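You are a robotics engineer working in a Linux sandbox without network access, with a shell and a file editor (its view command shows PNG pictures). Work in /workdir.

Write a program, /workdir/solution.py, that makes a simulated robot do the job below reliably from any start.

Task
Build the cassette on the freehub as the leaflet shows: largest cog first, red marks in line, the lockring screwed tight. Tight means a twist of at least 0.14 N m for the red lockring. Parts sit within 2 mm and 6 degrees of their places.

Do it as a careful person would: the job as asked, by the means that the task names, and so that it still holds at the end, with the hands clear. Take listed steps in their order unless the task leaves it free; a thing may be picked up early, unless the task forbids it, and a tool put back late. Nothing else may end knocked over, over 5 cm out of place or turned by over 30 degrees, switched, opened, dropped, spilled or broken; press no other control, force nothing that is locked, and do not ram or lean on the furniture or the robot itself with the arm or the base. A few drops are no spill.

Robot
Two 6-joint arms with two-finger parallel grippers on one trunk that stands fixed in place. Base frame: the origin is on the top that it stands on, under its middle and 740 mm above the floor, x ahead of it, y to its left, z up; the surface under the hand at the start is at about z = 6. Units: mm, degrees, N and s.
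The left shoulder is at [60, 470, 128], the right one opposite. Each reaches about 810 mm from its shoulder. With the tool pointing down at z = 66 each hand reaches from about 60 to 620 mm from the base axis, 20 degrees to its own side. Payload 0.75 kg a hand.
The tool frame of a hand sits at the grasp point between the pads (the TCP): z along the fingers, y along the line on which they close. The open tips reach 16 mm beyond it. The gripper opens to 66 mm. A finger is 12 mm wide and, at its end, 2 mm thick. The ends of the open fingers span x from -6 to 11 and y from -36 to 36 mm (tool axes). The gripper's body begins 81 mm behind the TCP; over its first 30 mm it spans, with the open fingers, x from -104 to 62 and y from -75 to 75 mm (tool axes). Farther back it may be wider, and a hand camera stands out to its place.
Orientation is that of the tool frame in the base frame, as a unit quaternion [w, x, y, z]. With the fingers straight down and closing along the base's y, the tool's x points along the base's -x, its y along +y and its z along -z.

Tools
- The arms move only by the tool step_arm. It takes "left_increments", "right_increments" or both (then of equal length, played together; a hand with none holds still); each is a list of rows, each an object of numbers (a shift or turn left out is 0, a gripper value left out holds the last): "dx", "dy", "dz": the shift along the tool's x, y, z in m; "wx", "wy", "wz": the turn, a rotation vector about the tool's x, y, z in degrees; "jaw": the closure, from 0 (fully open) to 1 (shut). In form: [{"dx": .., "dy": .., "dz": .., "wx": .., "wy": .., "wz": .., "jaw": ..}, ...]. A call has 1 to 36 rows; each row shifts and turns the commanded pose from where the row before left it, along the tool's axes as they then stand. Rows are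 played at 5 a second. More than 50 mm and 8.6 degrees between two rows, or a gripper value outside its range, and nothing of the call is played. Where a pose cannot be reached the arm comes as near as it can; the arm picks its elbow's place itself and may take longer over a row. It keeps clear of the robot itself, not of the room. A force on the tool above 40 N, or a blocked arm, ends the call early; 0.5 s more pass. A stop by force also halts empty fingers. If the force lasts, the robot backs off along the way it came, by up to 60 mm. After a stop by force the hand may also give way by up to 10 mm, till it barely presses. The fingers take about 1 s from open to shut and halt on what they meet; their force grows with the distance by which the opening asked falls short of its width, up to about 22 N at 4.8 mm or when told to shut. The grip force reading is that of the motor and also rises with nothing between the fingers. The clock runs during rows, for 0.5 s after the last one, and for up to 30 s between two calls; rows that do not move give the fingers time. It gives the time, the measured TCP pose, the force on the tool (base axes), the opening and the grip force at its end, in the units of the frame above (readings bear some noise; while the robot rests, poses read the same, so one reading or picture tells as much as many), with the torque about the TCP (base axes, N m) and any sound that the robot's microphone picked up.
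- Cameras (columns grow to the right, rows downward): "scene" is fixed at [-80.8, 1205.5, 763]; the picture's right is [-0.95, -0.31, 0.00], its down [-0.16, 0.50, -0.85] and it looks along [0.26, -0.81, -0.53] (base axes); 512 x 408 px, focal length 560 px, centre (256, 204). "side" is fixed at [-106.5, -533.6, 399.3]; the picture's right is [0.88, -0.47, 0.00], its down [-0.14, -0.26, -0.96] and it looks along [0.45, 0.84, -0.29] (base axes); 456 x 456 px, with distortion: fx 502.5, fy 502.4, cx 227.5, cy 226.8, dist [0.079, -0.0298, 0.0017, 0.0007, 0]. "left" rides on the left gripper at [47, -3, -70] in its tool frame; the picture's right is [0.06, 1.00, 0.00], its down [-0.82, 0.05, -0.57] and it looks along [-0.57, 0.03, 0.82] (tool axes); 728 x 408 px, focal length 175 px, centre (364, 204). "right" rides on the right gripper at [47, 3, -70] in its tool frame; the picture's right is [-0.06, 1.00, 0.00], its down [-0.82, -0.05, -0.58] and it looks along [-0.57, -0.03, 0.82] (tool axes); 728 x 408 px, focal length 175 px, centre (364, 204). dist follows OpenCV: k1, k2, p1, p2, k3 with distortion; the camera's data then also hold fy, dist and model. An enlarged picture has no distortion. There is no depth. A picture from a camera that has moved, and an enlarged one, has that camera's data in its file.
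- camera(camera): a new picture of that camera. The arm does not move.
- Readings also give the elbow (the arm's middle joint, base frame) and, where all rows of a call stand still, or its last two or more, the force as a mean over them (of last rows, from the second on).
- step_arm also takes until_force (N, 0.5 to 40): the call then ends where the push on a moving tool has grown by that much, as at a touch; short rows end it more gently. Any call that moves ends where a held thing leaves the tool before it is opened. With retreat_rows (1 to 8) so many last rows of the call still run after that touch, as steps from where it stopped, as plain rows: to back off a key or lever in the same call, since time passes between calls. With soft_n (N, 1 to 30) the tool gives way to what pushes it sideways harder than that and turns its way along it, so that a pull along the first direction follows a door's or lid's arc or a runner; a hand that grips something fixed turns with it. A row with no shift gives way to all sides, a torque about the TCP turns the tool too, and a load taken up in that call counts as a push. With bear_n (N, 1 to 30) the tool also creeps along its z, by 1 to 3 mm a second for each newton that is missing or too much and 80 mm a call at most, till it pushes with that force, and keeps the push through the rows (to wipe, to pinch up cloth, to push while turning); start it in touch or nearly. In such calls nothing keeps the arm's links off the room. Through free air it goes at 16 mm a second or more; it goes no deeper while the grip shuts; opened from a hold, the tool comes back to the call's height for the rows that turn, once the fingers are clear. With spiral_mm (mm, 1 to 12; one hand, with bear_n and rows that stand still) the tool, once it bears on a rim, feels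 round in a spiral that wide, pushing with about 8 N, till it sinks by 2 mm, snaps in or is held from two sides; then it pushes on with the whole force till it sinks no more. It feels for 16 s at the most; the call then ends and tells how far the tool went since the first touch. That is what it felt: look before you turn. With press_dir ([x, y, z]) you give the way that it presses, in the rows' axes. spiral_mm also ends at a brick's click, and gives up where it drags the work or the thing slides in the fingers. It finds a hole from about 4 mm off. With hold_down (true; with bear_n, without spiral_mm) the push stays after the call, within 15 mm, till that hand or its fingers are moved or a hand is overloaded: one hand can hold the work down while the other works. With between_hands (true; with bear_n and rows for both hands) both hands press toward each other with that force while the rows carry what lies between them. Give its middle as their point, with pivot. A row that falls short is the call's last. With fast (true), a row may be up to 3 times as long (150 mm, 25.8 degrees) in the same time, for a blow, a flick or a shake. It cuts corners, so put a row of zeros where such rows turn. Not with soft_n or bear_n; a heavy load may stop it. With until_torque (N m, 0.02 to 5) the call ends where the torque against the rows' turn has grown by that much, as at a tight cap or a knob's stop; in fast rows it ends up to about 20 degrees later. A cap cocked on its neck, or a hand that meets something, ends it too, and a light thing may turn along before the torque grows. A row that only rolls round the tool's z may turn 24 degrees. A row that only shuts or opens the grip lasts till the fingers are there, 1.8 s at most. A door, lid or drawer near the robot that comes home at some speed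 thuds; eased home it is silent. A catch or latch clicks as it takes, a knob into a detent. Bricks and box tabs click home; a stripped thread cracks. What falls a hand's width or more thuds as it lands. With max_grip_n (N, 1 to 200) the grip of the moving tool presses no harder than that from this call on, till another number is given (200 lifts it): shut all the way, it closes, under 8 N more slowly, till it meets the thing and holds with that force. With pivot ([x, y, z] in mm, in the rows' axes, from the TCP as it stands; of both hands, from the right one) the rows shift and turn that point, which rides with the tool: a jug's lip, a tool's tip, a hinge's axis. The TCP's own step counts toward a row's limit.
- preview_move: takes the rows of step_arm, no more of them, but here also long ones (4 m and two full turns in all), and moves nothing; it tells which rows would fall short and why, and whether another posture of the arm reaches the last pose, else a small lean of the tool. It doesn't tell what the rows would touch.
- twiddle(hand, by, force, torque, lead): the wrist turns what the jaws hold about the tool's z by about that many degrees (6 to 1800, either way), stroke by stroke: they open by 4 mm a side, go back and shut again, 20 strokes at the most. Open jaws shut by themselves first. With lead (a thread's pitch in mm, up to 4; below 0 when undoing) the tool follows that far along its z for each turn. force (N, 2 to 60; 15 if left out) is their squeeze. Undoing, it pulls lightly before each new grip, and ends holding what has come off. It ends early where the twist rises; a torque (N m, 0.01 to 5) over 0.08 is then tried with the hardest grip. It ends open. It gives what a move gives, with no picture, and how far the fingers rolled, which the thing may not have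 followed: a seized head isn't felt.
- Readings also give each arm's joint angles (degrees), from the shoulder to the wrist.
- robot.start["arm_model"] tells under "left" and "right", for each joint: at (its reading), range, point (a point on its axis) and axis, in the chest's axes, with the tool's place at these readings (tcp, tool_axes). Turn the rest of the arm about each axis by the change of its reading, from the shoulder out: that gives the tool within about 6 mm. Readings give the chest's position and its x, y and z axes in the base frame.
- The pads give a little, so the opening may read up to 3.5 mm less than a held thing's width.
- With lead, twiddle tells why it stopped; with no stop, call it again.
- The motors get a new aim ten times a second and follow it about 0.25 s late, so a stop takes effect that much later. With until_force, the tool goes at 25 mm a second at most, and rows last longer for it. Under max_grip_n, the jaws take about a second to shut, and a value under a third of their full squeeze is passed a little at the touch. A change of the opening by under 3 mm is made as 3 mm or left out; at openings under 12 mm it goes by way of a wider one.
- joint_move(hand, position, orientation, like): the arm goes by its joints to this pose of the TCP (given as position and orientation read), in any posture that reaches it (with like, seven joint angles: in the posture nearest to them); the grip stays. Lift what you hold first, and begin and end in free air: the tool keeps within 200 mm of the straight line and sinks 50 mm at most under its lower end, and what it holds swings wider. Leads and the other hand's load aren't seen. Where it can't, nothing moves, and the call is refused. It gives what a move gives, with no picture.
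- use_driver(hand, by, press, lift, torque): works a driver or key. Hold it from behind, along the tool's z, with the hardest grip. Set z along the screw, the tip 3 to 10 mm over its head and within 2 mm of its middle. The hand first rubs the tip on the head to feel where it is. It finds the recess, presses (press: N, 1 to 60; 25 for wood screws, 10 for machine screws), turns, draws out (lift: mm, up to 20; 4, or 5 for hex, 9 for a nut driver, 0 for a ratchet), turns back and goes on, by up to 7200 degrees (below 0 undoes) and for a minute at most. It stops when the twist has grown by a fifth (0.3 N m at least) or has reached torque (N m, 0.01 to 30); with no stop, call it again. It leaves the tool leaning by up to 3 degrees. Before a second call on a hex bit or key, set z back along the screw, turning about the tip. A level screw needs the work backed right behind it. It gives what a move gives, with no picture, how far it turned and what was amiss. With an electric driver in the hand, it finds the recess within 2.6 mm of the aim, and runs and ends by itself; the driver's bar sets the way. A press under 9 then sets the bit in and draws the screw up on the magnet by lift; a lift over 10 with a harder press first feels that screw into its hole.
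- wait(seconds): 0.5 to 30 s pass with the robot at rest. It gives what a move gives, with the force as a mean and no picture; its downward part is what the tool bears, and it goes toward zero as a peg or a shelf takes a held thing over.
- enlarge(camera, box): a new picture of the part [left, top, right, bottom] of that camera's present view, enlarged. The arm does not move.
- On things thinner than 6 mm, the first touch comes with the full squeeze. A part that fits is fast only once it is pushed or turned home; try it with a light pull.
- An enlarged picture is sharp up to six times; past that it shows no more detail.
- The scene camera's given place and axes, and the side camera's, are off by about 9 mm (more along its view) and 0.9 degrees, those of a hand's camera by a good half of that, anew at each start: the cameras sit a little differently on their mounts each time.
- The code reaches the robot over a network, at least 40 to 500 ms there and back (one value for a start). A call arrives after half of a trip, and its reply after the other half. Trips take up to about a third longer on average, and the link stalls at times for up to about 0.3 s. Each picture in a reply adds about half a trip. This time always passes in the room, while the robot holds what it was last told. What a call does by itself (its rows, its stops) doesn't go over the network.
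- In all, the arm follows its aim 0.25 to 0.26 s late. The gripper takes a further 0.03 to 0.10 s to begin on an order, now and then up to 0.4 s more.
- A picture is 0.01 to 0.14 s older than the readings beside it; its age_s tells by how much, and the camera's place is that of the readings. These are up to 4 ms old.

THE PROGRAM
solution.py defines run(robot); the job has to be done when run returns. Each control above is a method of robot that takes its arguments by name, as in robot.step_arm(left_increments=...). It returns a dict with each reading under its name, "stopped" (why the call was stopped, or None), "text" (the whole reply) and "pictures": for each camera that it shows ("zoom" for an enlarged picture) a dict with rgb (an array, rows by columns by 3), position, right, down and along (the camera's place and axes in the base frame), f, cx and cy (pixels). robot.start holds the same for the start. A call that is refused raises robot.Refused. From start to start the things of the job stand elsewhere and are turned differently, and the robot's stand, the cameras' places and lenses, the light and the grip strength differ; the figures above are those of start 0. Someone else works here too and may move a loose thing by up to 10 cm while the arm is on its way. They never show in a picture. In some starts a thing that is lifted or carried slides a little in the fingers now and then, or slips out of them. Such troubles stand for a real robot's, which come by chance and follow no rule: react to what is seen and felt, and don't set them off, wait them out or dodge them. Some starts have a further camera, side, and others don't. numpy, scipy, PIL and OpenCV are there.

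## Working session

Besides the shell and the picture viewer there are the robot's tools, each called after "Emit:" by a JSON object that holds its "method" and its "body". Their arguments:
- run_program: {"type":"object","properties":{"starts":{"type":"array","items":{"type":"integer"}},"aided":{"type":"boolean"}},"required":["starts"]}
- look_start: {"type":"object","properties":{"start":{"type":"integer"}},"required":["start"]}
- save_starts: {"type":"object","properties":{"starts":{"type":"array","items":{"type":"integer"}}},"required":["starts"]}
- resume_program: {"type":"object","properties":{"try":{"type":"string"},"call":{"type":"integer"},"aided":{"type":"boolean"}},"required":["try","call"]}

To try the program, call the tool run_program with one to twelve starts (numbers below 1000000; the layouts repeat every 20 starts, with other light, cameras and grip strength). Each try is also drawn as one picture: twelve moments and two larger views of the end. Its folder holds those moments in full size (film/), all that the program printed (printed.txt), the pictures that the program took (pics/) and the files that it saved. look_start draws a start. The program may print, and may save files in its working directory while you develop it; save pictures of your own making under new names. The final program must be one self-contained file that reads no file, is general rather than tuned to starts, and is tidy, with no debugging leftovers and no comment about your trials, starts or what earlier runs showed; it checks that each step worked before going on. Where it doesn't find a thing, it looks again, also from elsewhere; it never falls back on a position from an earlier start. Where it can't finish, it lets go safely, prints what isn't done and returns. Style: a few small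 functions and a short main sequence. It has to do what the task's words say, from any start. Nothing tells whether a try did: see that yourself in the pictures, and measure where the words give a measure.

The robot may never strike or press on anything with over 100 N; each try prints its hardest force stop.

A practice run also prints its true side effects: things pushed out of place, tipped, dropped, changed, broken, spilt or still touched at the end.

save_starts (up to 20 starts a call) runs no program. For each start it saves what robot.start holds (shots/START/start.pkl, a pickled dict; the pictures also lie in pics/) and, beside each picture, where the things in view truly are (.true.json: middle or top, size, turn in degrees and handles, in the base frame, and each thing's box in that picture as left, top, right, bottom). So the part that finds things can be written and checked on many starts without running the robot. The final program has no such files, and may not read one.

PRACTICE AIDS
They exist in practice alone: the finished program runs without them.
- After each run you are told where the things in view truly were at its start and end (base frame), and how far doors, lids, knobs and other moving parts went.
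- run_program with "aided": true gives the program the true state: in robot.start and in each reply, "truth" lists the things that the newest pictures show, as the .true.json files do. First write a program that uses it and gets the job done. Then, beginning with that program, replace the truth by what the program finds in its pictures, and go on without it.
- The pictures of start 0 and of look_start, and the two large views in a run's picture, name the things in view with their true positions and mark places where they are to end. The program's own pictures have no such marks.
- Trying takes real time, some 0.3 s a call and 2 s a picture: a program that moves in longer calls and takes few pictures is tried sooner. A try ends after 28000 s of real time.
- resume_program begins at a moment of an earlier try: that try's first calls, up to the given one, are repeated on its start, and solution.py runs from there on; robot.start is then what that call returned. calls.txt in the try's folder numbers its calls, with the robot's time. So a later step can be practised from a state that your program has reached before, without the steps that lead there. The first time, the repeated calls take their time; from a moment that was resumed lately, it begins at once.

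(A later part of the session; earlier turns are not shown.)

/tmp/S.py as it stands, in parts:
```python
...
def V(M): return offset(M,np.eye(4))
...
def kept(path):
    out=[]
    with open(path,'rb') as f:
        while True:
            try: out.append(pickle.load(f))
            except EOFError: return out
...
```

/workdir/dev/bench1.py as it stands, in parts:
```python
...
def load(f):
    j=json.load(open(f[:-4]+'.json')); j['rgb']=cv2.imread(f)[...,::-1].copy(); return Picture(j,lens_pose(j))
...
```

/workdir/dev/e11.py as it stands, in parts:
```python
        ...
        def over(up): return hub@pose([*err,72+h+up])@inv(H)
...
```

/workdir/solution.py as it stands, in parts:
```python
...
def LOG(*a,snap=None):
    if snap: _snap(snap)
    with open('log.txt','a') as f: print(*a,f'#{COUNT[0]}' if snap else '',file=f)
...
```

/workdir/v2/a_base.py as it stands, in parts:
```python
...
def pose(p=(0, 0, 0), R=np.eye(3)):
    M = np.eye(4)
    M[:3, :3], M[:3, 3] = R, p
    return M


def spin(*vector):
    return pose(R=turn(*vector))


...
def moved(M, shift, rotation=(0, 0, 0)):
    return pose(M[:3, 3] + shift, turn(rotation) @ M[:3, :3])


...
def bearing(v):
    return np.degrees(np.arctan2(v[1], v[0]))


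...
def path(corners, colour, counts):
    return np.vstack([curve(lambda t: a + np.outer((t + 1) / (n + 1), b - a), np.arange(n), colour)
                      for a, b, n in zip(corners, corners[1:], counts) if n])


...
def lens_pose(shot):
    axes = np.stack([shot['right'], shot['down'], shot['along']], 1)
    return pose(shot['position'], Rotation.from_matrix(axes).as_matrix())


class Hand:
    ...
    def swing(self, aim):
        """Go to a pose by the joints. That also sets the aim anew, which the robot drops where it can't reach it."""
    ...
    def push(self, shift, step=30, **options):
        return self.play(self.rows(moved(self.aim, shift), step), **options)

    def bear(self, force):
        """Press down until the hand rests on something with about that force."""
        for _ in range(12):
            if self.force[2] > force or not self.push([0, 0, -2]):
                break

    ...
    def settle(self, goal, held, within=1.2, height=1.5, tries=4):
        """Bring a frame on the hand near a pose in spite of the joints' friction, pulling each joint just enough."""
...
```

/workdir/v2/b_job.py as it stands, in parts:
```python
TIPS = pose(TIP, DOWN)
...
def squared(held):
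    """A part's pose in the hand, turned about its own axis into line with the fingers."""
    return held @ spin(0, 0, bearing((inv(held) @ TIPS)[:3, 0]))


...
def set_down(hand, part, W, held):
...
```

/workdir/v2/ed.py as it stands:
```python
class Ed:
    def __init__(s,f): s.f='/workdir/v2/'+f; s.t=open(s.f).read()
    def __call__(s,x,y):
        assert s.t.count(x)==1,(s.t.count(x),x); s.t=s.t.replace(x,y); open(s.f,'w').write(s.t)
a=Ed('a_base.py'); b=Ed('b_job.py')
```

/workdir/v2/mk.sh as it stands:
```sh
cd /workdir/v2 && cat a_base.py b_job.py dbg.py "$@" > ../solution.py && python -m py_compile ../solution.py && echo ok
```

```bash
cd /workdir; sed -n 1,420p v2/b_job.py
```

```text
TIPS = pose(TIP, DOWN)
VANTAGES = [(x, y) for x in (90, 200, 330, 450) for y in (0, 200, 400)]
REST = {'left': pose([300, 400, 240], DOWN), 'right': pose([300, -330, 260], DOWN)}
BULK = np.array([[-43, -22, 87], [-43, 22, 87], [0, -80, 77], [0, 80, 77]])
OUTWARD = (0, 10, 20, 30, 40)
MAST = 140
WIDEST, SNUG, SHALLOW = 33, 29, 3.5
MEETING = pose([280, 0, 230], turn(-90, 0, 0))
SLANT = 24
TWIST = 0.15


class Bench:
    """The freehub, the height of the stack on it, the parts that wait on their pegs, and all pegs."""

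    def __init__(self):
        self.hub, self.top, self.stock, self.pegs = None, SEAT, [], []
        self.back, self.edge, self.depot, self.missed = np.inf, -np.inf, None, []

    def views(self, hand, near):
        """Overhead pictures, the nearest to a pose first, with the waiting parts blanked out."""
        for x, y in sorted(VANTAGES, key=lambda spot: norm(spot - near[:2, 3])):
            hand.travel(pose([max(x, 200), y, 200], turn(0, 20 * (x < 200), 0) @ DOWN))
            pic = hand.picture(hand.enlarged([182, 0, 546, 204]))
            for part, W in self.stock:
                pic.hide(apply(W, polar(part.radius - 2, ROUND)))
            yield pic, pose([*(pic.lens[:2, 3] + 80 * pic.lens[:2, 2]), 0])

    def take_stock(self, hand, parts):
        missing = list(parts)
        for pic, under in self.views(hand, self.hub):
            for part in list(missing):
                W, share = pic.locate(part, under, 200, (), (22,), 1)
                if share > 0.85 and 10 < W[2, 3] < 32:
                    pic.hide(apply(W, polar(part.radius + 3, ROUND)))
                    if all(apart(W, peg) > 35 for peg in self.pegs):
                        LOG(' stock', part.name, V(W), round(share, 2))
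                        missing.remove(part)
                        self.stock.append((part, W))
                        self.pegs.append(W)
            if not missing:
                break
        if not self.stock:
            raise Failure('no parts are in sight')
        self.stock.sort(key=lambda entry: entry[1][:2, 3] @ [1, -0.3])
        self.back, self.edge = max(W[0, 3] for W in self.pegs), min(W[1, 3] for W in self.pegs)

    def draw(self, part):
        """Strike a part off the stock, and give its pose; the freehub's if it is not in stock."""
        for i, (kind, W) in enumerate(self.stock):
            if kind == part:
                del self.stock[i]
                return pose(W[:3, 3])
        return self.hub

    def clearance(self, point, W):
        """How far a point is from the nearest higher thing, other than what stands in the middle of a pose."""
        things = [(M, 19, 23) for M in self.pegs] + [(M, part.radius, 23) for part, M in self.stock]
        things += [(self.hub, 44, 5), (self.hub, 40 - (self.top - SEAT) / 2.4, TOP + self.top), (self.hub, 18, TOP)]
        return min([norm(point[:2] - M[:2, 3]) - radius for M, radius, top in things
                    if top > point[2] and apart(M, W) > 10] + [99])

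    def ledge(self, part):
        """The height at which fingers that hold a part would meet the stack; a cog is wider than the spacer under it."""
        return self.top - SPACER.height * bool(part.teeth)

    def trespass(self, points):
        """How far points reach past the right of the pegs, where other people's things stand."""
        return np.minimum(self.edge - 85 - points[:, 1], self.back + 20 - points[:, 0]).clip(0).sum()


def see_hub(hand, hub, span=6, guesses=(np.eye(4),)):
    """Look at the freehub from in front with an empty hand; gives the picture, the freehub's pose and its fit."""
    hand.travel(hub @ pose([-35, 0, 30]) @ inv(TIPS))
    pic = hand.look(hub, 46 + span, -FOOT)
    found, share = pic.fit(hub_outline, pic.search(hub_outline, hub, span, guesses)[0], (4, 4, 4, 3, 3, 3), 3)
    if share > 0.5:
        hub = hand.level(found)
        pic.lens = hand.tool @ hand.camera
    return pic, hub, share


def find_hub(hand, bench):
    for pic, under in bench.views(hand, hand.tool):
        W, share = pic.locate(HUB_FOOT, under, 200, (), (TOP + FOOT,), 1)
        if share > 0.6:
            hub = see_hub(hand, pose([*W[:2, 3], TOP]), 30, variants((-12, 0, 12), (3, 6, 9), (-6, 0, 6)))[1]
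            pic, hub, share = see_hub(hand, hub)
            LOG('hub', V(hub), round(share, 2), snap='hub')
            if share > 0.6:
                return hub
    raise Failure('the freehub is not in sight')


def close_look(hand, bench, part, W, span=22):
    """Look at a part that is thought to lie near a pose."""
    height = max(W[2, 3], TOP * (apart(W, bench.hub) < 70), 45 * (W[0, 3] > bench.back)) + 45
    for slant in OUTWARD:
        facing = hand.within_reach(pose([*W[:2, 3], height], turn(0, slant, 0)) @ inv(TIPS)) @ TIPS
        goal = pose(W[:3, 3], facing[:3, :3]) @ pose([0, 0, height - W[2, 3]]) @ inv(TIPS)
        if all(hand.reaches(moved(goal, [-10, 0, up])) for up in (0, 70)):
            break
    hand.travel(goal)
    pic = hand.look(W, part.radius + span + 3)
    found, share = pic.locate(part, W, span, (), (-5, 0, 5), 0.8)
    if share < 0.85:
        found, share = pic.locate(part, pose(W[:3, 3]), span, (15, 30, 45), (-12, -4, 4), 1)
    LOG('  found', V(found), round(share, 2), snap='found')
    KEEP('found', pic, part=part.name, W=W) if share < 0.7 else 0
    return found if share > 0.55 else None


def guesses(hand, bench, part, near, doubt):
    """Where a part may lie: where it was last known, against the freehub, or anywhere else on the bench."""
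    if near[2, 3] < 40:
        yield near
    for pic, under in bench.views(hand, near):
        pic.hide(apply(bench.hub, np.vstack([polar(21, ROUND, z) for z in (SEAT, bench.top)])))
        KEEP('scan', pic, part=part.name, under=under, hub=bench.hub, top=bench.top)
        searches = [(under, 170, (), (3, 12, 21), 1), (under, 170, (15, 30), (10, 20), 1.4)]
        if apart(under, bench.hub) < 110:
            searches.append((bench.hub, 60, (15, 30, 45), range(-4, -56, -12), 1.4))
        for search in searches:
            W, share = pic.locate(part, *search)
            LOG('  scan', V(W), round(share, 2), snap='scan')
            if share > (0.45 if W[0, 3] < bench.back + 20 else 0.65 - doubt):
                yield W


def find_depot(left, right, bench):
    """Show the right hand the shim, and from that a bare place in front of the pegs where it can hand things over."""
    left.travel(REST['left'])
    W = next((W for part, W in bench.stock if part is SHIM), bench.pegs[0])
    seen = close_look(right, bench, SHIM, W, 35)
    W = W if seen is None else right.level(seen)
    x = min(peg[0, 3] for peg in bench.pegs) - 85
    bench.depot = pose([x, max(W[1, 3], np.sqrt(max(0, MAST ** 2 - x ** 2))), W[2, 3] - 22], turn(0, 0, 75))
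    right.back = bench.back
    right.travel(REST['right'])


def fetch(left, right, bench, part, W):
    """Have the right hand bring a part to the depot; gives where to look for it next, or None if it is not there."""
    left.travel(REST['left'])
    W = close_look(right, bench, part, W, 90)
    held = None if W is None else take(right, bench, part, W)
    if held is not None:
        W = bench.depot @ pose([0, 0, part.height])
        right.go(right.tool @ pose([0, 0, -60]))
        set_down(right, part, W, held)
    right.travel(REST['right'])
    return W


def find(left, right, bench, part, near):
    """Where a part lies, brought within the left hand's reach if need be."""
    for doubt in (0, 0.07, 0.12, 0.15):
        for W in guesses(left, bench, part, near, doubt):
            far = W[0, 3] > bench.back + 25 or W[1, 3] < 0 and tilt(left.within_reach(pose(W[:3, 3], DOWN))) > SLANT
            seen = fetch(left, right, bench, part, W) if far else close_look(left, bench, part, W, 30)
            if seen is not None and not far:
                return seen
            if seen is not None:
                near = seen
                break
    raise Failure(f'the {part.name} is not in sight')


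def unpeg(hand, part, W):
    """Tip a cog up with one slanted finger and shove it half off its peg, so that a finger finds room in its bore."""
    across = turn(0, 0, bearing(W[:3, 3] - hand.shoulder))
    side = -1 if W[:3, 2] @ across[:, 1] > 0.15 else 1
    face = TIPS @ pose([0, 33 * side, 8])
    beside = lambda inward, up: pose(W[:3, 3], across) @ pose([0, side * (part.radius + 4 - inward), up - 2], turn(-20 * side, 0, 0))
    hand.go(beside(-12, 35) @ inv(face))
    hand.settle(beside(-6, 17), face, 1.5, 2)
    seen, share = hand.see(part, W, 9, (), (-4, 0, 4))
    W = seen if share > 0.7 else W
    hand.settle(beside(-2.5, 7), face, 1.2, 2)
    hand.settle(beside(0, 0), face, 1, 1, 6)
    LOG('  under', offset(beside(0, 0), hand.tool @ face))
    hand.jaws(48, max_grip_n=3)
    for inward, up in ((0, 4), (1, 8), (8, 10), (21, 11), (12, 18)):
        hand.settle(beside(inward, up), face, 1.5, 1.2)
    hand.lift(20)
    hand.jaws(66)
    return pose(W[:3, 3], across) @ pose([0, -25 * side, -2], turn(20 * side, 0, 0))


def finger_corners(gap):
    """The corners of both fingers, from the middle between their ends: four at the ends, and the rest higher up."""
    corners = [(-5, 1, 0), (5, 1, 0), (-8, 1, 15), (11, 1, 15), (-8, 8, 15), (11, 8, 15)]
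    return np.array([[x, side * (gap / 2 + y), z] for x, y, z in corners for side in (1, -1)])


def holds(part, wide):
    """Where the middle between the fingers may lie, and their gap: astride a wide part's wall, or else across it."""
    if wide:
        return [(side * (BORE + part.radius - 1) / 2, part.radius - BORE + 8) for side in (1, -1)]
    return [(0, min(66, 2 * part.radius + room)) for room in (20, 10)]


def grips(hand, bench, part, W, slant):
    """Ways to take a part: their cost, the fingertips' pose, their gap, and how deep they go."""
    propped = any(apart(W, M) < 35 for M in bench.pegs + [bench.hub])
    wide = part.radius > (WIDEST if propped else SNUG)
    depth = 6 if wide else 7.5 if part is LOCKRING else 6.5
    floor = apply(W, polar(part.radius, ROUND, -part.height))[:, 2].min()
    for way in range(-110, 111, 10):
        for middle, gap in holds(part, wide):
            G = W @ spin(0, 0, way) @ pose([0, middle, 0])
            heading, slope = bearing(G[:3, 0]), np.degrees(np.arcsin(G[2, 1]))
            upright = pose(G[:3, 3], turn(0, 0, heading) @ turn(slope - np.clip(slope, -12, 12), 0, 0))
            wanted = moved(G if tilt(W) < (32 if wide else 4 * (not propped)) else upright, [0, 0, 30]) @ spin(0, slant, 0) @ inv(TIPS)
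            reached = hand.within_reach(wanted, -wanted[:3, 1])
            tips = pose(G[:3, 3], (reached @ TIPS)[:3, :3])
            corners, trespass = apply(tips, finger_corners(gap)), bench.trespass(apply(tips, BULK))
            if norm((reached - wanted)[:3, 3]) > 8 or abs(heading) > 110 or trespass > 25:
                continue
            room = corners[:, 2].min() - floor if floor < 12 or not propped else 99
            lowest = apply(inv(W) @ tips, finger_corners(0))[:, 2].min()
            over_stack = part.height + lowest - bench.ledge(part) - 1.5 * (not part.teeth)
            deep = min(depth + part.radius / 2 * abs((inv(W) @ tips)[2, 1]), room - 0.5, max(SHALLOW, over_stack))
            cost = (abs(heading) + abs(way) * bool(part.teeth)) / 4 + 2 * tilt(inv(W) @ tips) - gap / 2
            cost += 8 * max(0, depth + 1.5 - room) + 8 * propped * max(0, (G - W)[2, 3]) + 3 * abs(slope) * (not wide)
            cost += sum(4 * max(0, 6 - bench.clearance(corner - deep * W[:3, 2], W)) for corner in corners)
            cost += 2 * trespass + 5 * max(0, tilt(tips) - 40)
            cost += sum(30 * np.exp(-norm(offset(tips, M) / [15, 15, 15, 60, 60, 25]) ** 2) for M in bench.missed)
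            yield cost, tips, gap, deep


def choose_grip(hand, bench, part, W):
    """The best grip that the arm can reach, with the fingertips' frame in the part's own."""
    for slant in OUTWARD:
        for _, tips, gap, depth in sorted(grips(hand, bench, part, W, slant), key=lambda grip: grip[0])[:6]:
            if hand.reaches(moved(tips, [-4, 0, -depth - 8]) @ inv(TIPS)):
                return inv(W) @ tips, gap, depth
    raise Failure(f'the {part.name} lies out of reach')


def in_hand(hand, part, held, pic=None):
    """See how a part now sits in the hand; None if it is not there."""
    pic = pic or hand.look(hand.tool @ held, part.radius + 12)
    W, share = pic.locate(part, hand.tool @ held, 5, (5, 10), (-6, -3, 0))
    if share < 0.6:
        W, share = pic.locate(part, hand.tool @ held, 10, (12, 24, 36), range(-12, 7, 6), 0.8)
    return inv(hand.tool) @ W if hand.gap > 10 and share > 0.45 else None


def squared(held):
    """A part's pose in the hand, turned about its own axis into line with the fingers."""
    return held @ spin(0, 0, bearing((inv(held) @ TIPS)[:3, 0]))


def grasp(hand, part, W, grip, gap, depth, slack):
    """Close in on a part, looking again on the way, and shut the fingers; gives its pose in the hand, or None."""
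    over = lambda up, aside=0: W @ pose([*(-aside * grip[:2, 0]), up]) @ grip
    hand.go(over(30) @ inv(TIPS))
    hand.jaws(gap)
    for up, span, tilts, heights in ((14, 9, (5, 10), (-4, 0, 4)), (7, 3, (), (0,))):
        hand.settle(over(up), TIPS)
        seen, share = hand.see(part, W, span, tilts, heights)
        if share < 0.5:
            seen, share = hand.see(part, W, 20, (10,), (-8, 0, 8))
        LOG('  near', V(seen), round(share, 2), 'grip', V(grip), snap='near' if up == 7 or share < 0.6 else None)
        if share < 0.5:
            return None
        W = seen if part.teeth else seen @ spin(0, 0, bearing(W[:3, 0]) - bearing(seen[:3, 0]))
    if part.radius > SNUG and gap > 2 * SNUG:
        hand.settle(over(6, 16), TIPS, 1.5, 2, 3)
        hand.settle(over(-depth, 16), TIPS, 1, 1)
    hand.settle(over(-depth if depth >= SHALLOW else 1), TIPS, 1, 0.7, 11)
    if depth < SHALLOW:
        hand.bear(12)
    LOG('  down', round(depth, 1), offset(over(-depth), hand.tool @ TIPS)[:3], hand.force)
    if norm((over(-depth) - hand.tool @ TIPS)[:3, 3]) < slack:
        hand.jaws(0, max_grip_n=200)
    return inv(hand.tool) @ W if hand.shut and hand.gap > 10 else None


def take(hand, bench, part, W):
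    """Pick a part up; gives its pose in the hand, or None."""
    grip, gap, depth = choose_grip(hand, bench, part, W)
    held, origin = grasp(hand, part, W, grip, gap, depth, 4 + len(bench.missed)), hand.tool
    if held is not None and hand.lift(22, 5):
        held = in_hand(hand, part, held)
        if held is not None:
            LOG('  lifted', V(inv(TIPS) @ held), round(LAST['q'], 2), hand.gap, snap='lifted')
            return held if part.teeth else squared(held)
        hand.go(moved(origin, [0, 0, 6]))
    LOG('  no grip', hand.gap)
    bench.missed.append(W @ grip)
    let_go(hand)


def let_go(hand):
    if hand.shut:
        hand.jaws(hand.gap + 18)
    hand.lift(20)
    hand.jaws(66)


def set_down(hand, part, W, held):
    hand.travel(moved(W, [0, 0, 25]) @ inv(held))
    seen = in_hand(hand, part, held)
    held = held if seen is None else seen
    hand.settle(moved(W, [0, 0, 12]), held, 1.5, 2)
    hand.settle(moved(W, [0, 0, 2]), held, 1.5, 1.5)
    LOG('  set down', V(hand.tool @ held), hand.force, hand.gap)
    let_go(hand)


def turn_over(left, right, bench, part, held):
    """Pass a cog that is face down to the right hand, which takes it from its other side, and lay it on the depot."""
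    left.travel(MEETING @ inv(squared(held)))
    facing = MEETING @ spin(180, 0, 0) @ spin(0, 0, 90)
    right.travel(facing @ pose([0, 0, 65]) @ inv(TIPS))
    W, share = right.see(part, facing, 50, (8,), range(-24, 25, 8))
    LOG('  facing', V(inv(facing) @ W), round(share, 2), left.joints, right.joints, snap='facing')
    middle, gap = holds(part, part.radius > SNUG)[0]
    grip = spin(0, 0, bearing((inv(W) @ facing)[:3, 0])) @ pose([0, middle, 0])
    taken = grasp(right, part, W, grip, gap, 6, 3) if share > 0.5 else None
    LOG('  taken', right.gap, left.gap, right.force, left.force)
    holder, other, held = (left, right, held) if taken is None else (right, left, taken)
    other.jaws(other.gap + 12 * other.shut)
    other.go(other.tool @ pose([0, 0, -60]))
    other.jaws(66)
    other.travel(REST[other.side])
    spot = pose(bench.depot[:3, 3] + [0, 0, part.height], turn(0, 0, 75 * (holder is right)))
    set_down(holder, part, spot, squared(held))
    right.travel(REST['right'])
    return spot


def carry(hand, hub, part, held):
    """Carry a part low to the freehub's side and then up over it; False if it has left the hand."""
    for step in (25, 12, 8):
        W = hand.tool @ held
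        away = (W[:3, 3] - hub[:3, 3]) * [1, 1, 0]
        inward, low = -away * max(0, 1 - (part.radius + 60) / norm(away)), [0, 0, max(0, 68 - W[2, 3])]
        way = [moved(W, low), moved(W, inward + low), moved(W, inward + [0, 0, TOP + 32 + part.height - W[2, 3]])]
        there = hand.go(*[M @ inv(held) for M in way + [hub @ pose([0, 0, part.height + 32])]], step=step)
        if there or hand.gap < 10:
            return hand.gap > 10
    return False


def centre(hand, bench, part, held):
    """Centre a part just over the freehub; False if it is not seen in the hand."""
    hub, crown = bench.hub, cog(11).outline(None) + np.eye(10)[2] * bench.top
    over = lambda up: hub @ pose([0.15 * (not part.teeth), 0, part.height + up])
    outline = (lambda eye: np.vstack([hub_outline(eye), crown])) if part is LOCKRING else hub_outline
    hand.settle(over(12), held, 1, 2)
    for k in range(8):
        pic = hand.look(hub, 50, -FOOT)
        W, share = pic.fit(part.outline, hand.tool @ held, (1, 1, 1, 1, 1, 1 if part.teeth else 0.1), 1.5, part.rough)
        held = inv(hand.tool) @ W if k and share > 0.6 * part.clarity and hand.gap > 10 else in_hand(hand, part, held, pic)
        KEEP('over', pic, part=part.name, W=W, hub=hub, k=k)
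        if held is None:
            LOG('   unseen', hand.gap, snap='unseen')
            return False
        W = hand.tool @ held
        LOG('   held', V(inv(TIPS) @ held), round(LAST['q'], 2), snap='held' if k == 0 else None)
        body = apply(W, np.vstack([polar(part.radius + 0.5, ROUND, z) for z in (0, -min(part.height, 6))]))
        pic.hide(body) if part is LOCKRING else pic.hide(body, apply(W, polar(BORE, ROUND, -1)))
        guess = pic.search(outline, hub, 8, variants(heights=(-3, 0, 3)))[0] if k == 0 else hub
        hub, seen = pic.fit(outline, guess, (2, 2, 2, 1, 1, 0.5))
        tips = apply(inv(held), TIP + np.outer([1, -1], [0, hand.gap / 2, 0]))
        up = 1.5 + max([0] + [-z - part.height for x, y, z in tips if np.hypot(x, y) < 17])
        if k and not part.teeth and apart(W, hub) < 1.3:
            up = -2 if part is LOCKRING else -0.4
        up = max(up, bench.ledge(part) + 1 - part.height - apply(inv(held) @ TIPS, finger_corners(hand.gap))[:, 2].min())
        miss, slack = offset(W, over(up)), 0.45 if part is LOCKRING else 0.25 if part.teeth else 0.3
        LOG('   hub', V(hub), round(seen, 2), 'miss', miss, CALLS[0], snap='hubtop' if k == 1 else None)
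        if max(norm(miss[:2]) / slack, abs(miss[2]) / 1.3, norm(miss[3:]) / 2.5) < max(1, k / 4):
            break
        hand.ease(over(up), held, slack - 0.1) if k else hand.settle(over(up), held, 0.7, 1, 7)
    LOG('  RELEASE', part.name, miss, 'up', round(up, 1), 'tool', V(hand.tool @ TIPS)[3:], k)
    return True


def inspect(hand, bench, part):
    """Look at the freehub. Gives whether the part is seated, and else the pose in which it hangs on it, if it does."""
    pic, bench.hub, share = see_hub(hand, bench.hub)
    hub, top = bench.hub, bench.top + part.height
    KEEP('seat', pic, part=part.name, hub=hub, top=top)
    LOG('  hub', V(hub), round(share, 2))
    if part is LOCKRING:
        W, share = pic.locate(part, hub, 12, (6, 12, 18), range(4, 15, 2), 0.7)
        LOG('  LOCK', V(inv(hub) @ W), round(share, 2), snap='lock')
        miss = offset(W, hub)
        return share > 0.55 and norm(miss[:2]) < 2.5 and miss[2] < 8.5 and tilt(W) < 5, W if share > 0.55 else None
    whole, home = pic.image.copy(), hub @ pose([0, 0, top])
    pic.hide(apply(hub, np.vstack([polar(17.3, ROUND), polar(17.3, ROUND, top)])))
    W = pic.search(part.outline, home, 0, variants(tooth_turns(part)))[0]
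    W, share = pic.fit(part.outline, W, (0.4, 0.4, 1.5, 1, 1, 3 if part.teeth else 0.1), 1)
    LOG('  SEAT', part.name, V(inv(home) @ W), round(share, 2), snap='seat')
    if share > (0.4 if part.teeth else 0.2) and abs(W[2, 3] - home[2, 3]) < 1.5 and tilt(W) < 2:
        return True, W
    pic.image = whole
    W, share = pic.locate(part, hub, 3, (9, 18), np.arange(2, top - 1, -3), 0.7)
    if share < 0.65:
        steep = pic.locate(part, hub, 15, (15, 30, 45), (1, -5, -11), 1)
        W, share = max((W, share), steep, key=lambda found: found[1])
    LOG('  HUNG', V(inv(hub) @ W), round(share, 2), snap='hung')
    return False, W if share > 0.45 else None


def slope_frame(hub, W):
    """A level frame on the freehub's top whose y runs up or down the slope of a pose, and the way uphill."""
    way = bearing(W[2, :2] @ W[:2, :2].T if tilt(W) > 2 else (hub - W)[:2, 3])
    return pose(hub[:3, 3], turn(0, 0, way % 180 - 90)), polar(1, [way])[0]


def spread(hand, hub, W):
    """Open the fingers within a part that has caught on the freehub's top, and so draw its high side over the rim."""
    frame, uphill = slope_frame(hub, W)
    hand.go(moved(frame, [0, 0, 45]) @ inv(TIPS))
```

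```bash
cd /workdir; sed -n 421,900p v2/b_job.py
```

```text
    hand.jaws(4)
    hand.settle(moved(frame, -4 * uphill + [0, 0, 8]), TIPS, 1.5, 2)
    hand.settle(moved(frame, [0, 0, 1.2]), TIPS, 0.8, 0.5, 6)
    LOG('  spread', offset(frame, hand.tool @ TIPS)[:3], hand.force)
    hand.jaws(31)
    hand.lift(20)


def press(hand, bench, part, W):
    """Level a part that hangs askew with two fingertips, drawing it toward its high side and turning it into line."""
    hub, (frame, uphill) = bench.hub, slope_frame(bench.hub, W)
    twist = np.clip(1.3 * bearing((inv(W) @ hub)[:3, 0]), -20, 20) * bool(part.teeth)
    W = W if part.teeth else moved(frame, [0, 0, np.clip((W - hub)[2, 3], bench.top, -4)])
    off = apart(hub, W) + bool(part.teeth)
    over = lambda z, aside, turned=0: pose(W[:3, 3] + aside * uphill + [0, 0, z], turn(0, 0, turned) @ frame[:3, :3])
    above = max(28, hub[2, 3] - W[2, 3] + 10)
    hand.jaws(np.clip(2 * part.radius - 16, 38, 46))
    hand.go(over(above + 8, 0) @ inv(TIPS))
    hand.settle(over(14, 0), TIPS, 1.5, 2)
    if part.teeth:
        seen, share = hand.see(part, W, 6)
        W = moved(W, seen[:3, 3] - W[:3, 3]) if share > 0.5 else W
    lowest = max(-3, hub[2, 3] + bench.top + part.height - W[2, 3])
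    for z, aside, turned in ((7, -1, 0), (1.5, 0, 0), (0, off + 0.5, 0), (lowest, off, twist)):
        hand.settle(over(z, aside, turned), TIPS, 1, 1, 3)
        LOG('  press', round(z, 1), offset(over(z, aside, turned), hand.tool @ TIPS)[:3], hand.force)
    hand.go(over(above, 0) @ inv(TIPS))


def stroke(hand, twists):
    """Turn the wrist on, slowly at first, until the lockring resists; gives how far, and whether it did."""
    start = hand.joints[-1]
    for angle, step in [(24, 3)] + 6 * [(42, 9)]:
        stopped = not hand.roll(angle, step, until_torque=TWIST + 0.07)
        twists.append(hand.twist)
        if hand.gap < 30 or stopped or hand.twist > np.median(twists) + TWIST:
            return start - hand.joints[-1], True
    return start - hand.joints[-1], False


def tighten(hand, W):
    """Screw the lockring home; True once it has stood the twist twice running, with a fresh grip between."""
    grip, turned, twists, firm = pose([2, 0, TIP[2]], DOWN), 0, [], False
    over = lambda up: pose(W[:3, 3] + [0, 0, up], turn(0, 0, bearing((hand.tool @ TIPS)[:3, 0])))
    for _ in range(10):
        if not 30 < hand.gap < 45:
            hand.go(over(12) @ inv(grip))
        hand.jaws(54)
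        hand.roll(hand.joints[-1] - 140, 22)
        for up in (2, -4.5) if (hand.tool @ grip - W)[2, 3] > 3 else (-4.5,):
            seen, share = hand.see(LOCKRING, W, 5, (), (-2, 0, 2))
            W = seen if share > 0.6 else W
            hand.settle(over(up), grip, 0.8, 0.6, 6)
        hand.jaws(0, max_grip_n=200)
        if hand.gap < 30:
            continue
        was_firm, (angle, firm) = firm, stroke(hand, twists)
        LOG(' stroke', V(W), round(share, 2), hand.gap, firm, round(angle), np.array(twists[-7:]), hand.reply['left_finger_force'], txt(hand.reply), snap='stroke')
        turned += angle
        if was_firm and firm and angle < 70 and turned > 720:
            return True
    return False


def seat(hand, bench, part, delivered):
    """Check that a part has slid home, and help it down where it hangs; gives what the last inspection gave."""
    for helped in range(7):
        seated, hung = inspect(hand, bench, part)
        if seated or part is LOCKRING or helped == 6 or hung is None and (helped > 1 or not delivered):
            return seated, hung
        W = bench.hub @ pose([0, 0, -4], turn(0, -15, 0)) if hung is None else hung
        W = moved(W, 0, [0, 0, 90 * (helped % 2) * (hung is None or not part.teeth)])
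        caught = hung is None or tilt(W) > 25 or apart(W, bench.hub) > 5
        if caught or not part.teeth:
            spread(hand, bench.hub, W)
        if not caught or not part.teeth:
            press(hand, bench, part, W)
        hand.jaws(66)


def deliver(hand, bench, part, origin, held):
    """Release a part over the freehub, or put it back if it sits badly in the hand; gives where it left the hand."""
    if carry(hand, bench.hub, part, held) and centre(hand, bench, part, held) or hand.gap < 10:
        origin = hand.tool
        let_go(hand)
    else:
        set_down(hand, part, origin, held)
    return origin


def fit_part(left, right, bench, part):
    """Get one part onto the stack; gives its pose there."""
    W = home = bench.draw(part)
    hung, bench.missed = None, []
    for attempt in range(16):
        LOG(part.name, attempt, left.reply['time'], CALLS[0])
        KEEP('bench', None, bench={**vars(bench), 'stock': [(p.name, M) for p, M in bench.stock]}, part=part.name, W=W)
        W = find(left, right, bench, part, W) if hung is None else hung
        peg = min(bench.pegs, key=lambda peg: apart(peg, W))
        if part.radius > WIDEST and apart(peg, W) < (25 if tilt(W) < 9 else 14):
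            peg[:3, 3] = (W if tilt(W) < 9 else peg)[:3, 3]
            W = unpeg(left, part, W)
            continue
        face_down = part.teeth and apart(W, home) > 40 and left.look(W, part.radius).mark(part, W) is None
        held = take(left, bench, part, W)
        if held is not None and face_down:
            W, hung = turn_over(left, right, bench, part, held), None
            continue
        if held is not None:
            W = deliver(left, bench, part, W, held)
        if held is not None or hung is not None:
            seated, hung = seat(left, bench, part, apart(W, bench.hub) < 45)
            if seated:
                bench.top = (hung - bench.hub)[2, 3] if part.teeth else bench.top + part.height - 0.1
                return hung
    raise Failure(f'the {part.name} does not go on')


def screw_on(left, right, bench):
    tight = tighten(left, fit_part(left, right, bench, LOCKRING))
    let_go(left)
    left.roll(left.joints[-1] - 45, 22)
    if not (tight and inspect(left, bench, LOCKRING)[0]):
        raise Failure('the lockring does not get tight')


def withdraw(hand):
    """Lower and let go of whatever the hand still holds, and take the hand out of the way."""
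    try:
        if hand.shut:
            hand.push([0, 0, 30 - hand.read[2, 3]], 10, until_force=15)
            let_go(hand)
        hand.travel(REST[hand.side])
    except (Failure, hand.robot.Refused) as failure:
        print(f'The {hand.side} hand may not be clear: {failure}')


def run(robot):
    left, right, bench = Hand(robot, 'left'), Hand(robot, 'right', 580), Bench()
    left.calibrate()
    right.calibrate()
    try:
        right.travel(REST['right'])
        bench.hub = find_hub(left, bench)
        parts = [SHIM] + [part for teeth in range(19, 10, -1) for part in (cog(teeth), SPACER)][:-1]
        bench.take_stock(left, parts)
        find_depot(left, right, bench)
        for part in parts:
            fit_part(left, right, bench, part)
        screw_on(left, right, bench)
        LOG('DONE', left.reply['time'], CALLS[0])
    except (Failure, robot.Refused) as failure:
        LOG('FAILED', failure)
        print(f'The cassette is not finished: {failure}.')
    withdraw(right)
    withdraw(left)
```

```bash
cd /workdir; ls runs | tail -8; cat v2/x9.py; cat v2/a_base.py v2/b_job.py v2/dbg.py > /tmp/S.py; cat > /tmp/t.py <<'E'
import sys; sys.path.insert(0,'/tmp')
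import S, numpy as np
np.set_printoptions(precision=0, suppress=True, linewidth=200)
for st in (1,):
    import glob
    tr=S.kept(glob.glob(f'runs/055_start{st}/trace.pkl')[0])
    rows=[r for r in tr if r[0]=='right']
    for r in rows[-40:]:
        print(r[1], S.V(r[2]), S.V(r[3]), np.array(r[4]), r[6], r[8])
E
python /tmp/t.py; python -c "
import pickle,glob
s=pickle.load(open(glob.glob('shots/*/start.pkl')[0],'rb'))
print(s['arm_model']['right']['range'], s['arm_model']['left']['range'])"
```

```text
054_start1
054_start8
055_start0
055_start1
055_start2
055_start3
055_start4
055_start8

def run(robot):
    left, right, bench = Hand(robot, 'left'), Hand(robot, 'right', 580), Bench()
    left.calibrate(); right.calibrate()
    right.travel(REST['right'])
    bench.hub = find_hub(left, bench)
    parts = [SHIM] + [part for teeth in range(19, 10, -1) for part in (cog(teeth), SPACER)][:-1]
    bench.take_stock(left, parts)
    find_depot(left, right, bench)
    n = [11, 19, 14, 17, 12, 11, 13, 18][int(robot.start['left_position'][0] * 10) % 8]
    part = [p for p in parts if p.teeth == n][0]
    try:
        W = bench.draw(part); bench.missed = []; flips = 0
        for attempt in range(9):
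            LOG(part.name, attempt, left.reply['time'], CALLS[0])
            W = find(left, right, bench, part, W)
            peg = min(bench.pegs, key=lambda peg: apart(peg, W))
            if part.radius > WIDEST and apart(peg, W) < (25 if tilt(W) < 9 else 14):
                peg[:3, 3] = (W if tilt(W) < 9 else peg)[:3, 3]
                W = unpeg(left, part, W)
                continue
            blank = left.look(W, part.radius).mark(part, W) is None
            print(part.name, attempt, 'blank', blank, V(W), 'depot', bench.depot[:3, 3])
            if attempt > 4: break
            held = take(left, bench, part, W)
            if held is not None:
                W = turn_over(left, right, bench, part, held); bench.missed = []
    except (Failure, robot.Refused) as failure:
        print('FAILED', failure)
    withdraw(right); withdraw(left)
283.0 [222. -38. 213. -67.  68.  69.] [220. -42. 215. -67.  68.  68.] [  56.    2.    0.  134.  139.   56. -154.] 30.0 settle
284.2 [223. -35. 214. -67.  67.  68.] [222. -38. 214. -67.  68.  68.] [  56.    3.    0.  134.  139.   56. -154.] 30.0 settle
285.3 [223. -35. 219. -67.  67.  68.] [223. -38. 217. -67.  67.  68.] [  56.    3.    0.  133.  140.   56. -155.] 30.0 settle
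290.8 [225. -30. 220. -67.  67.  68.] [224. -32. 219. -67.  68.  67.] [  57.    3.    0.  132.  141.   55. -155.] 30.0 settle
291.9 [225. -28. 221. -67.  67.  68.] [225. -31. 221. -67.  67.  67.] [  57.    3.    0.  132.  141.   55. -155.] 30.0 settle
293.4 [225. -18. 218. -67.  68.  68.] [224. -20. 219. -67.  68.  67.] [  58.    4.    0.  130.  142.   53. -156.] 30.0 settle
294.6 [227. -15. 221. -67.  67.  68.] [225. -18. 221. -67.  68.  68.] [  58.    4.    0.  130.  141.   54. -155.] 30.0 settle
295.8 [227. -14. 222. -67.  67.  68.] [225. -17. 222. -67.  67.  68.] [  58.    5.    0.  129.  141.   54. -155.] 30.0 settle
297.3 [227. -14. 222. -67.  67.  68.] [226. -17. 221. -67.  67.  68.] [  58.    5.    0.  129.  141.   54. -155.] 21.5 jaws
310.8 [ 111.   45.   33.  109. -142.    5.] [ 113.   46.   36.  109. -143.    5.] [85. 40.  0. 66. -2. 76. 11.] 21.5 go
318.3 [ 139.    9.   32. -176.  -16.   -2.] [ 140.    9.   24. -177.  -16.   -2.] [  81.   31.    0.   84.   -1.   62. -109.] 21.5 settle
319.4 [137.   8.  21. 177.  17.   1.] [139.   7.  22. 177.  16.   2.] [  81.   34.    0.   80.   -2.   68. -108.] 21.5 settle
320.5 [136.   9.  19. 177.  17.   1.] [139.   7.  20. 176.  16.   2.] [  81.   34.    0.   80.   -2.   68. -108.] 21.5 settle
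321.6 [135.  10.  19. 177.  17.   0.] [138.   9.  21. 176.  17.   1.] [  81.   35.    0.   79.   -2.   69. -109.] 21.5 settle
322.7 [135.   7.   8. 177.  16.   0.] [138.  11.  17. 177.  16.   2.] [  81.   35.    0.   80.   -2.   68. -108.] 21.5 settle
323.8 [134.   5.   3. 176.  16.  -0.] [138.  10.  16. 177.  16.   1.] [  81.   35.    0.   80.   -2.   67. -108.] 21.5 settle
324.9 [136.   3.  -1. 175.  17.   1.] [138.  11.  16. 177.  17.   2.] [  82.   35.    0.   80.   -2.   67. -109.] 21.5 settle
326.0 [136.   0.  -5. 175.  17.   0.] [138.  11.  17. 177.  17.   2.] [  82.   35.    0.   80.   -2.   67. -109.] 21.5 settle
328.3 [136.   0.  -5. 175.  17.   0.] [139.   4.  17. 176.  17.   2.] [  81.   34.    0.   80.   -2.   68. -109.] 35.5 jaws
329.5 [136.   0.  15. 175.  17.   0.] [139.   1.  18. 175.  17.   1.] [  81.   34.    0.   80.   -2.   70. -109.] 39.2 push
330.6 [136.   0.  34. 175.  17.   0.] [139.  -2.  24. 173.  17.   1.] [  81.   34.    0.   79.   -2.   72. -109.] 39.2 push
331.7 [136.   0.  47. 175.  17.   0.] [139.  -2.  36. 173.  16.   1.] [  81.   34.    0.   78.   -2.   74. -109.] 39.2 push
333.4 [136.   0.  47. 175.  17.   0.] [139.  -2.  37. 173.  16.   1.] [  81.   34.    0.   78.   -2.   74. -109.] 65.9 jaws
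336.4 [ 300. -330.  260.   -0.  179.   -5.] [ 191. -109.  174.  144.   97.   -1.] [  72.    8.    0.   90.   -5.   86. -175.] 65.9 go
337.5 [ 300. -330.  260.   -0.  179.   -5.] [ 191. -109.  172.  144.   97.   -1.] [  72.    9.    0.   90.   -5.   86. -175.] 65.9 play
338.5 [ 191. -109.  174.  144.   97.   -1.] [ 185. -129.  199.  143.   96.   -4.] [  72.    5.    0.   89.   -5.   92. -175.] 65.9 travel
339.6 [ 300. -330.  260.    0.  179.   -5.] [ 185. -129.  198.  143.   96.   -4.] [  72.    6.    0.   89.   -5.   92. -175.] 65.9 go
340.5 [ 300. -330.  260.    0.  179.   -5.] [ 185. -129.  197.  143.   96.   -4.] [  72.    6.    0.   89.   -5.   92. -175.] 65.9 play
341.6 [ 185. -129.  198.  143.   96.   -4.] [ 178. -148.  225.  142.   95.   -6.] [  73.    3.    0.   88.   -5.   98. -175.] 65.9 travel
342.9 [ 300. -330.  260.    0.  179.   -5.] [ 177. -148.  223.  142.   95.   -7.] [  73.    3.    0.   88.   -5.   98. -175.] 65.9 go
343.9 [ 300. -330.  260.    0.  179.   -5.] [ 177. -148.  222.  141.   95.   -7.] [  73.    3.    0.   88.   -5.   98. -175.] 65.9 play
344.9 [ 177. -148.  223.  142.   95.   -7.] [ 170. -166.  250.  141.   94.   -9.] [  73.    1.    0.   86.   -5.  105. -175.] 65.9 travel
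346.0 [ 300. -330.  260.    0.  179.   -5.] [ 170. -166.  249.  140.   93.   -9.] [  73.    1.    0.   86.   -5.  105. -175.] 65.9 go
346.9 [ 300. -330.  260.    0.  179.   -5.] [ 170. -166.  247.  140.   93.  -10.] [  73.    1.    0.   86.   -5.  105. -175.] 65.9 play
348.0 [ 170. -166.  249.  140.   93.   -9.] [ 163. -183.  277.  139.   93.  -11.] [  73.   -1.    0.   83.   -5.  112. -175.] 65.9 travel
349.1 [ 300. -330.  260.   -0.  179.   -5.] [ 163. -183.  276.  139.   92.  -12.] [  73.   -1.    0.   83.   -5.  112. -175.] 65.9 go
350.0 [ 300. -330.  260.   -0.  179.   -5.] [ 163. -182.  275.  139.   92.  -12.] [  73.   -0.    0.   83.   -5.  112. -175.] 65.9 play
351.1 [ 163. -183.  276.  139.   92.  -12.] [ 156. -198.  306.  138.   92.  -14.] [  74.   -2.    0.   79.   -5.  119. -175.] 65.9 travel
352.4 [ 300. -330.  260.   -0.  179.   -5.] [ 156. -198.  305.  138.   92.  -14.] [  74.   -2.    0.   79.   -5.  119. -175.] 65.9 go
353.4 [ 300. -330.  260.   -0.  179.   -5.] [ 156. -197.  304.  138.   91.  -14.] [  74.   -1.    0.   79.   -5.  119. -175.] 65.9 play
[[-175.0, 175.0], [-104.0, 70.0], [0.0, 0.0], [2.0, 178.0], [-175.0, 175.0], [-105.0, 126.0], [-175.0, 175.0]] [[-175.0, 175.0], [-104.0, 70.0], [0.0, 0.0], [2.0, 178.0], [-175.0, 175.0], [-105.0, 126.0], [-175.0, 175.0]]
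```

```bash
cd /workdir; grep -h -E "  down|no grip" runs/055_start*/printed.txt | head -70; cat > /tmp/t.py <<'E'
import sys; sys.path.insert(0,'/tmp')
import S, numpy as np, glob
np.set_printoptions(precision=1, suppress=True, linewidth=200)
for st in (0,8):
    tr=S.kept(glob.glob(f'runs/055_start{st}/trace.pkl')[0])
    rows=[r for r in tr if r[0]=='left']
    for i,r in enumerate(rows):
        if r[8]=='push' and rows[i-1][8]=='settle':
            print('--')
            j=i-2
            while j<i or rows[j][8]=='push':
                q=rows[j]; print(q[1], (q[2]@S.TIPS)[:3,3], (q[3]@S.TIPS)[:3,3], q[5], q[8]); j+=1
E
python /tmp/t.py | head -90
```

```text
--
196.4 [148.6  35.8  13. ] [150.7  41.7   5. ] [ 0.9 -2.1 -3.2] settle
197.5 [149.3  34.4  13.1] [150.9  40.7   6. ] [-1.3  4.6 -4.1] settle
198.5 [149.3  34.4  11.1] [151.4  39.3   6. ] [-0.3  0.3 -1.7] push
199.6 [149.3  34.4   9.1] [151.9  37.3   6.1] [ 0.1 -2.3  0.3] push
200.6 [149.3  34.4   7.1] [152.  37.   6.] [0.8 0.  1.8] push
201.7 [149.3  34.4   5.1] [152.4  35.3   5.9] [ 1.  -3.1  3.5] push
202.7 [149.3  34.4   3.1] [152.3  36.    4.5] [ 1.1 -2.3  4.1] push
203.8 [149.3  34.4   1.1] [152.3  35.9   4.3] [-0.2 -0.8  8.4] push
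204.8 [149.3  34.4  -0.9] [152.2  35.8   4.3] [ 0.1  0.3 13.6] push
--
300.8 [150.1  30.2  18. ] [153.9  38.8   5.9] [-0.1  1.1 -6.5] settle
301.8 [148.7  30.   17.4] [152.2  38.4   6.6] [-0.6  2.5 -5.5] settle
302.9 [148.7  30.   15.4] [151.7  38.1   7. ] [ 0.1 -1.2 -3. ] push
303.9 [148.7  30.   13.4] [151.9  37.    7.1] [ 0.4 -0.4 -1.6] push
304.9 [148.7  30.   11.4] [152.2  35.2   7.4] [-0.1  0.   0. ] push
306.0 [148.7  30.    9.4] [152.3  34.2   7.2] [-0.4 -0.2  1.4] push
307.0 [148.7  30.    7.4] [152.7  33.3   7. ] [-1.2  1.3  3.5] push
308.1 [148.7  30.    5.4] [152.8  32.9   6.8] [-0.1  1.4  2.8] push
309.1 [148.7  30.    3.4] [152.9  31.9   5.9] [ 0.1 -0.2  4.6] push
310.1 [148.7  30.    1.4] [152.8  32.    4.4] [ 0.9 -1.7  9.4] push
311.1 [148.7  30.   -0.6] [152.7  31.9   4.4] [-0.9  3.9 12.1] push
312.2 [148.7  30.   19.4] [151.4  38.5   6. ] [-0.2 -1.7 -7.2] push
313.2 [148.7  30.   37.7] [151.3  38.1  23.6] [ 1.  -0.2 -7.8] push
--
340.7 [149.4  34.9  14.3] [153.8  38.8   6. ] [  2.7 -12.3  -1.5] settle
341.7 [147.9  35.1  13.1] [152.5  39.9   4.7] [  3.1 -12.3  -1.5] settle
342.8 [147.9  35.1  11.1] [152.4  39.4   4.7] [ 3.  -8.9 -0.4] push
343.8 [147.9  35.1   9.1] [152.4  39.1   4.2] [ 3.2 -9.7  1.4] push
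344.8 [147.9  35.1   7.1] [152.4  39.1   4.2] [ 1.4 -8.9  6.8] push
345.9 [147.9  35.1   5.1] [152.4  39.1   4.3] [ 2.1 -7.1  9.6] push
346.9 [147.9  35.1   3.1] [152.3  39.1   4.3] [ 2.4 -4.6 12.6] push
--
440.7 [152.5  31.2  17.5] [152.7  38.1   5. ] [ 0.4 -4.2 -5. ] settle
441.7 [151.7  32.   17.7] [152.8  38.    5.3] [ 1.7 -8.3 -5.7] settle
442.8 [151.7  32.   15.7] [153.1  37.2   5.5] [ 0.9 -8.  -3.6] push
443.8 [151.7  32.   13.7] [153.4  36.1   5.5] [ 2.7 -8.9 -2.1] push
444.8 [151.7  32.   11.7] [153.7  35.2   5.6] [ 2.  -9.   0.2] push
445.9 [151.7  32.    9.7] [153.9  35.2   5.1] [ 2.4 -8.7  0.8] push
446.9 [151.7  32.    7.7] [154.   34.3   4.4] [ 1.4 -6.5  2.6] push
447.9 [151.7  32.    5.7] [154.   34.3   4.3] [ 0.8 -6.3  6. ] push
449.0 [151.7  32.    3.7] [154.   34.3   4.3] [ 0.8 -5.2  9.9] push
450.0 [151.7  32.    1.7] [153.9  34.1   4.3] [ 1.6 -4.7 11.8] push
451.1 [151.7  32.   -0.3] [154.   34.2   4.4] [ 1.3 -4.8 14.1] push
452.1 [151.7  32.   19.7] [152.5  41.1   5.1] [-0.5 -0.1 -7.8] push
453.1 [151.7  32.   38.9] [152.8  41.   23.5] [ 0.2 -1.3 -7.6] push
--
192.7 [ 89.3 106.4   0.7] [ 93.7 103.7   1.9] [0.9 1.3 1.4] settle
193.8 [ 88.8 105.8   1.7] [ 92.2 103.7   1.8] [0.1 2.4 0.8] settle
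194.8 [ 88.8 105.8  -0.3] [ 92.2 102.9   1.6] [-0.8 -0.2  4.4] push
196.0 [ 88.8 105.8  -2.3] [ 92.1 102.5   0.5] [0.2 1.8 8.9] push
197.1 [ 88.8 105.8  -4.3] [ 92.1 102.5   0.5] [ 0.2  0.2 15.9] push
--
303.1 [91.1 99.  12.3] [ 91.6 104.4   1.1] [ 0.8  1.3 -6.1] settle
304.2 [91.1 98.5 13.5] [ 91.4 104.6   1.7] [ 0.2  0.8 -6.2] settle
305.3 [91.1 98.5 11.5] [ 91.2 104.3   2. ] [ 0.3  1.3 -2.8] push
306.4 [91.1 98.5  9.5] [ 91.4 102.9   2.1] [ 0.  -2.3 -0.5] push
307.5 [91.1 98.5  7.5] [ 91.1 101.7   2.1] [ 0.9 -1.8  1.9] push
308.6 [91.1 98.5  5.5] [ 90.9 100.4   2.2] [ 0.1 -0.3  3.7] push
309.7 [91.1 98.5  3.5] [91.  99.1  1.7] [ 1.2 -2.6  3.7] push
310.8 [91.1 98.5  1.5] [91.  99.3  0.9] [ 0.7 -0.8  9. ] push
311.9 [91.1 98.5 -0.5] [90.9 99.   0.9] [ 0.7 -3.3 14.3] push
313.0 [91.1 98.5 19.5] [ 90.5 106.1   5.1] [-0.1 -1.4 -8.8] push
314.1 [91.1 98.5 35.2] [ 90.9 105.5  21.1] [ 0.2 -0.7 -8.5] push
--
340.5 [93.3 98.9 10.2] [ 92.3 106.6   1.5] [-0.9  2.1 -3.4] settle
341.6 [92.7 97.9 10. ] [ 92.3 105.4   1.9] [ 0.9  5.7 -1.3] settle
342.7 [92.7 97.9  8. ] [ 92.2 104.5   2.3] [-0.1  6.   0.5] push
343.8 [92.7 97.9  6. ] [ 92.4 102.9   1.5] [-0.5  6.4  3.1] push
344.9 [92.7 97.9  4. ] [ 92.5 102.2   0.7] [-1.  6.  6.] push
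346.0 [92.7 97.9  2. ] [ 92.5 102.2   0.7] [-0.2  4.7 11.6] push
347.1 [92.7 97.9  0. ] [ 92.4 102.2   0.7] [-1.3  4.4 16.8] push
--
446.1 [92.2 99.7 11.9] [ 91.9 104.7   1.3] [ 0.2 -1.2 -2.3] settle
447.2 [91.7 99.2 12.6] [ 90.9 104.8   1.3] [ 0.4 -1.4 -3.1] settle
448.3 [91.7 99.2 10.6] [ 90.9 104.5   1.5] [ 0.9  1.  -2.4] push
449.4 [91.7 99.2  8.6] [ 90.9 103.3   2. ] [-0.1  1.7  0.2] push
450.5 [91.7 99.2  6.6] [ 91.  101.8   1.8] [0.9 1.4 3.1] push
451.5 [91.7 99.2  4.6] [ 91.  100.4   1.5] [ 0.2 -1.2  3.7] push
452.6 [91.7 99.2  2.6] [90.8 99.8  0.5] [0.2 0.4 8. ] push
453.7 [91.7 99.2  0.6] [90.7 99.5  0.5] [ 0.9 -1.5 16.1] push
454.8 [91.7 99.2 20.6] [ 90.8 106.3   6. ] [ 0.4 -1.4 -8.9] push
456.0 [91.7 99.2 35. ] [ 90.9 105.5  19.4] [ 1.1 -1.2 -8.6] push
```

```bash
cd /workdir/v2; cp a_base.py a_base_v11.py; cp b_job.py b_job_v11.py; cat > /tmp/e.py <<'E'
import sys; sys.path.insert(0,'/workdir/v2')
from ed import *
a("""        LOG('   red', round(redness.max()), round(np.sort(redness)[-2]))
""", "")
a("""def apart(A, B):""", '''def aligned(W, M):
    """Pose W, turned about its own z into line with pose M."""
    return W @ spin(0, 0, bearing((inv(W) @ M)[:3, 0]))


def apart(A, B):''')
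a("""        self.camera = inv(self.read) @ lens_pose(robot.start['pictures'][side])
""", """        self.camera, self.home = inv(self.read) @ lens_pose(robot.start['pictures'][side]), (self.read, self.joints)
""")
a("""    def swing(self, aim):
""", """    def swing(self, aim, like=None):
""")
a("""            reply = self.robot.joint_move(hand=self.side, position=aim[:3, 3].tolist(), orientation=[w, x, y, z], like=self.joints)
""", """            reply = self.robot.joint_move(hand=self.side, position=aim[:3, 3].tolist(), orientation=[w, x, y, z],
                                          like=like or self.joints)
""")
a("""            self.swing(moved(self.read, 20 * inward / norm(inward) + [0, 0, 40]))
""", """            self.swing(moved(self.read, 20 * inward / norm(inward) + [0, 0, 40]))
            if step < 30 and self.read[2, 3] > 160:
                self.swing(*self.home)
""")
a('''    def bear(self, force):
        """Press down until the hand rests on something with about that force."""
        for _ in range(12):
            if self.force[2] > force or not self.push([0, 0, -2]):
                break

''', '')
a('''    def ease(self, goal, held''', '''    def bear(self, goal, held, force):
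        """Lower it along the upright through a pose until the hand rests on something with about that force."""
        for _ in range(12):
            if self.force[2] < force:
                self.settle(moved(goal, [0, 0, (self.tool @ held - goal)[2, 3] - 1.5]), held, 1, 0.7, 1)

    def ease(self, goal, held''')
b('''def squared(held):
    """A part's pose in the hand, turned about its own axis into line with the fingers."""
    return held @ spin(0, 0, bearing((inv(held) @ TIPS)[:3, 0]))


''', '')
b("""        W = seen if part.teeth else seen @ spin(0, 0, bearing(W[:3, 0]) - bearing(seen[:3, 0]))
""", """        W, grip = seen, inv(seen) @ aligned(seen, W) @ grip
""")
b("hand.bear(12)", "hand.bear(over(0), TIPS, 11)")
b("return held if part.teeth else squared(held)", "return held if part.teeth else aligned(held, TIPS)")
b("held = held if seen is None else seen\n", "held = held if seen is None else aligned(seen, held)\n")
b("inv(squared(held))", "inv(aligned(held, TIPS))")
b("set_down(holder, part, spot, squared(held))", "set_down(holder, part, spot, aligned(held, TIPS))")
b("set_down(right, part, W, held)", "set_down(right, part, W, aligned(held, TIPS))")
b("grip = spin(0, 0, bearing((inv(W) @ facing)[:3, 0])) @ pose([0, middle, 0])", "grip = inv(W) @ aligned(W, facing) @ pose([0, middle, 0])")
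E
python /tmp/e.py; grep -n "squared" a_base.py b_job.py; cat sh.sh; sh mk.sh x9.py; cd ..; wc -l solution.py
```

```text
# sh.sh run start from-regex n : short log
awk -v re="$3" '$0~re{on=1} on' /workdir/runs/$1_start$2/log.txt | grep -vE "scan.*\] 0(\.[0-3][0-9]*)? |   held|  hub" | sed -E 's/ +/ /g; s/\[ /[/g; s/(\.[0-9])[0-9]+([] ])/\1\2/g; s/ grip \[.*\]//; s/stopped in row/row/; s/the commanded pose is now the measured one//' | cut -c1-${5:-100} | head -$4
ok
1141 solution.py
```

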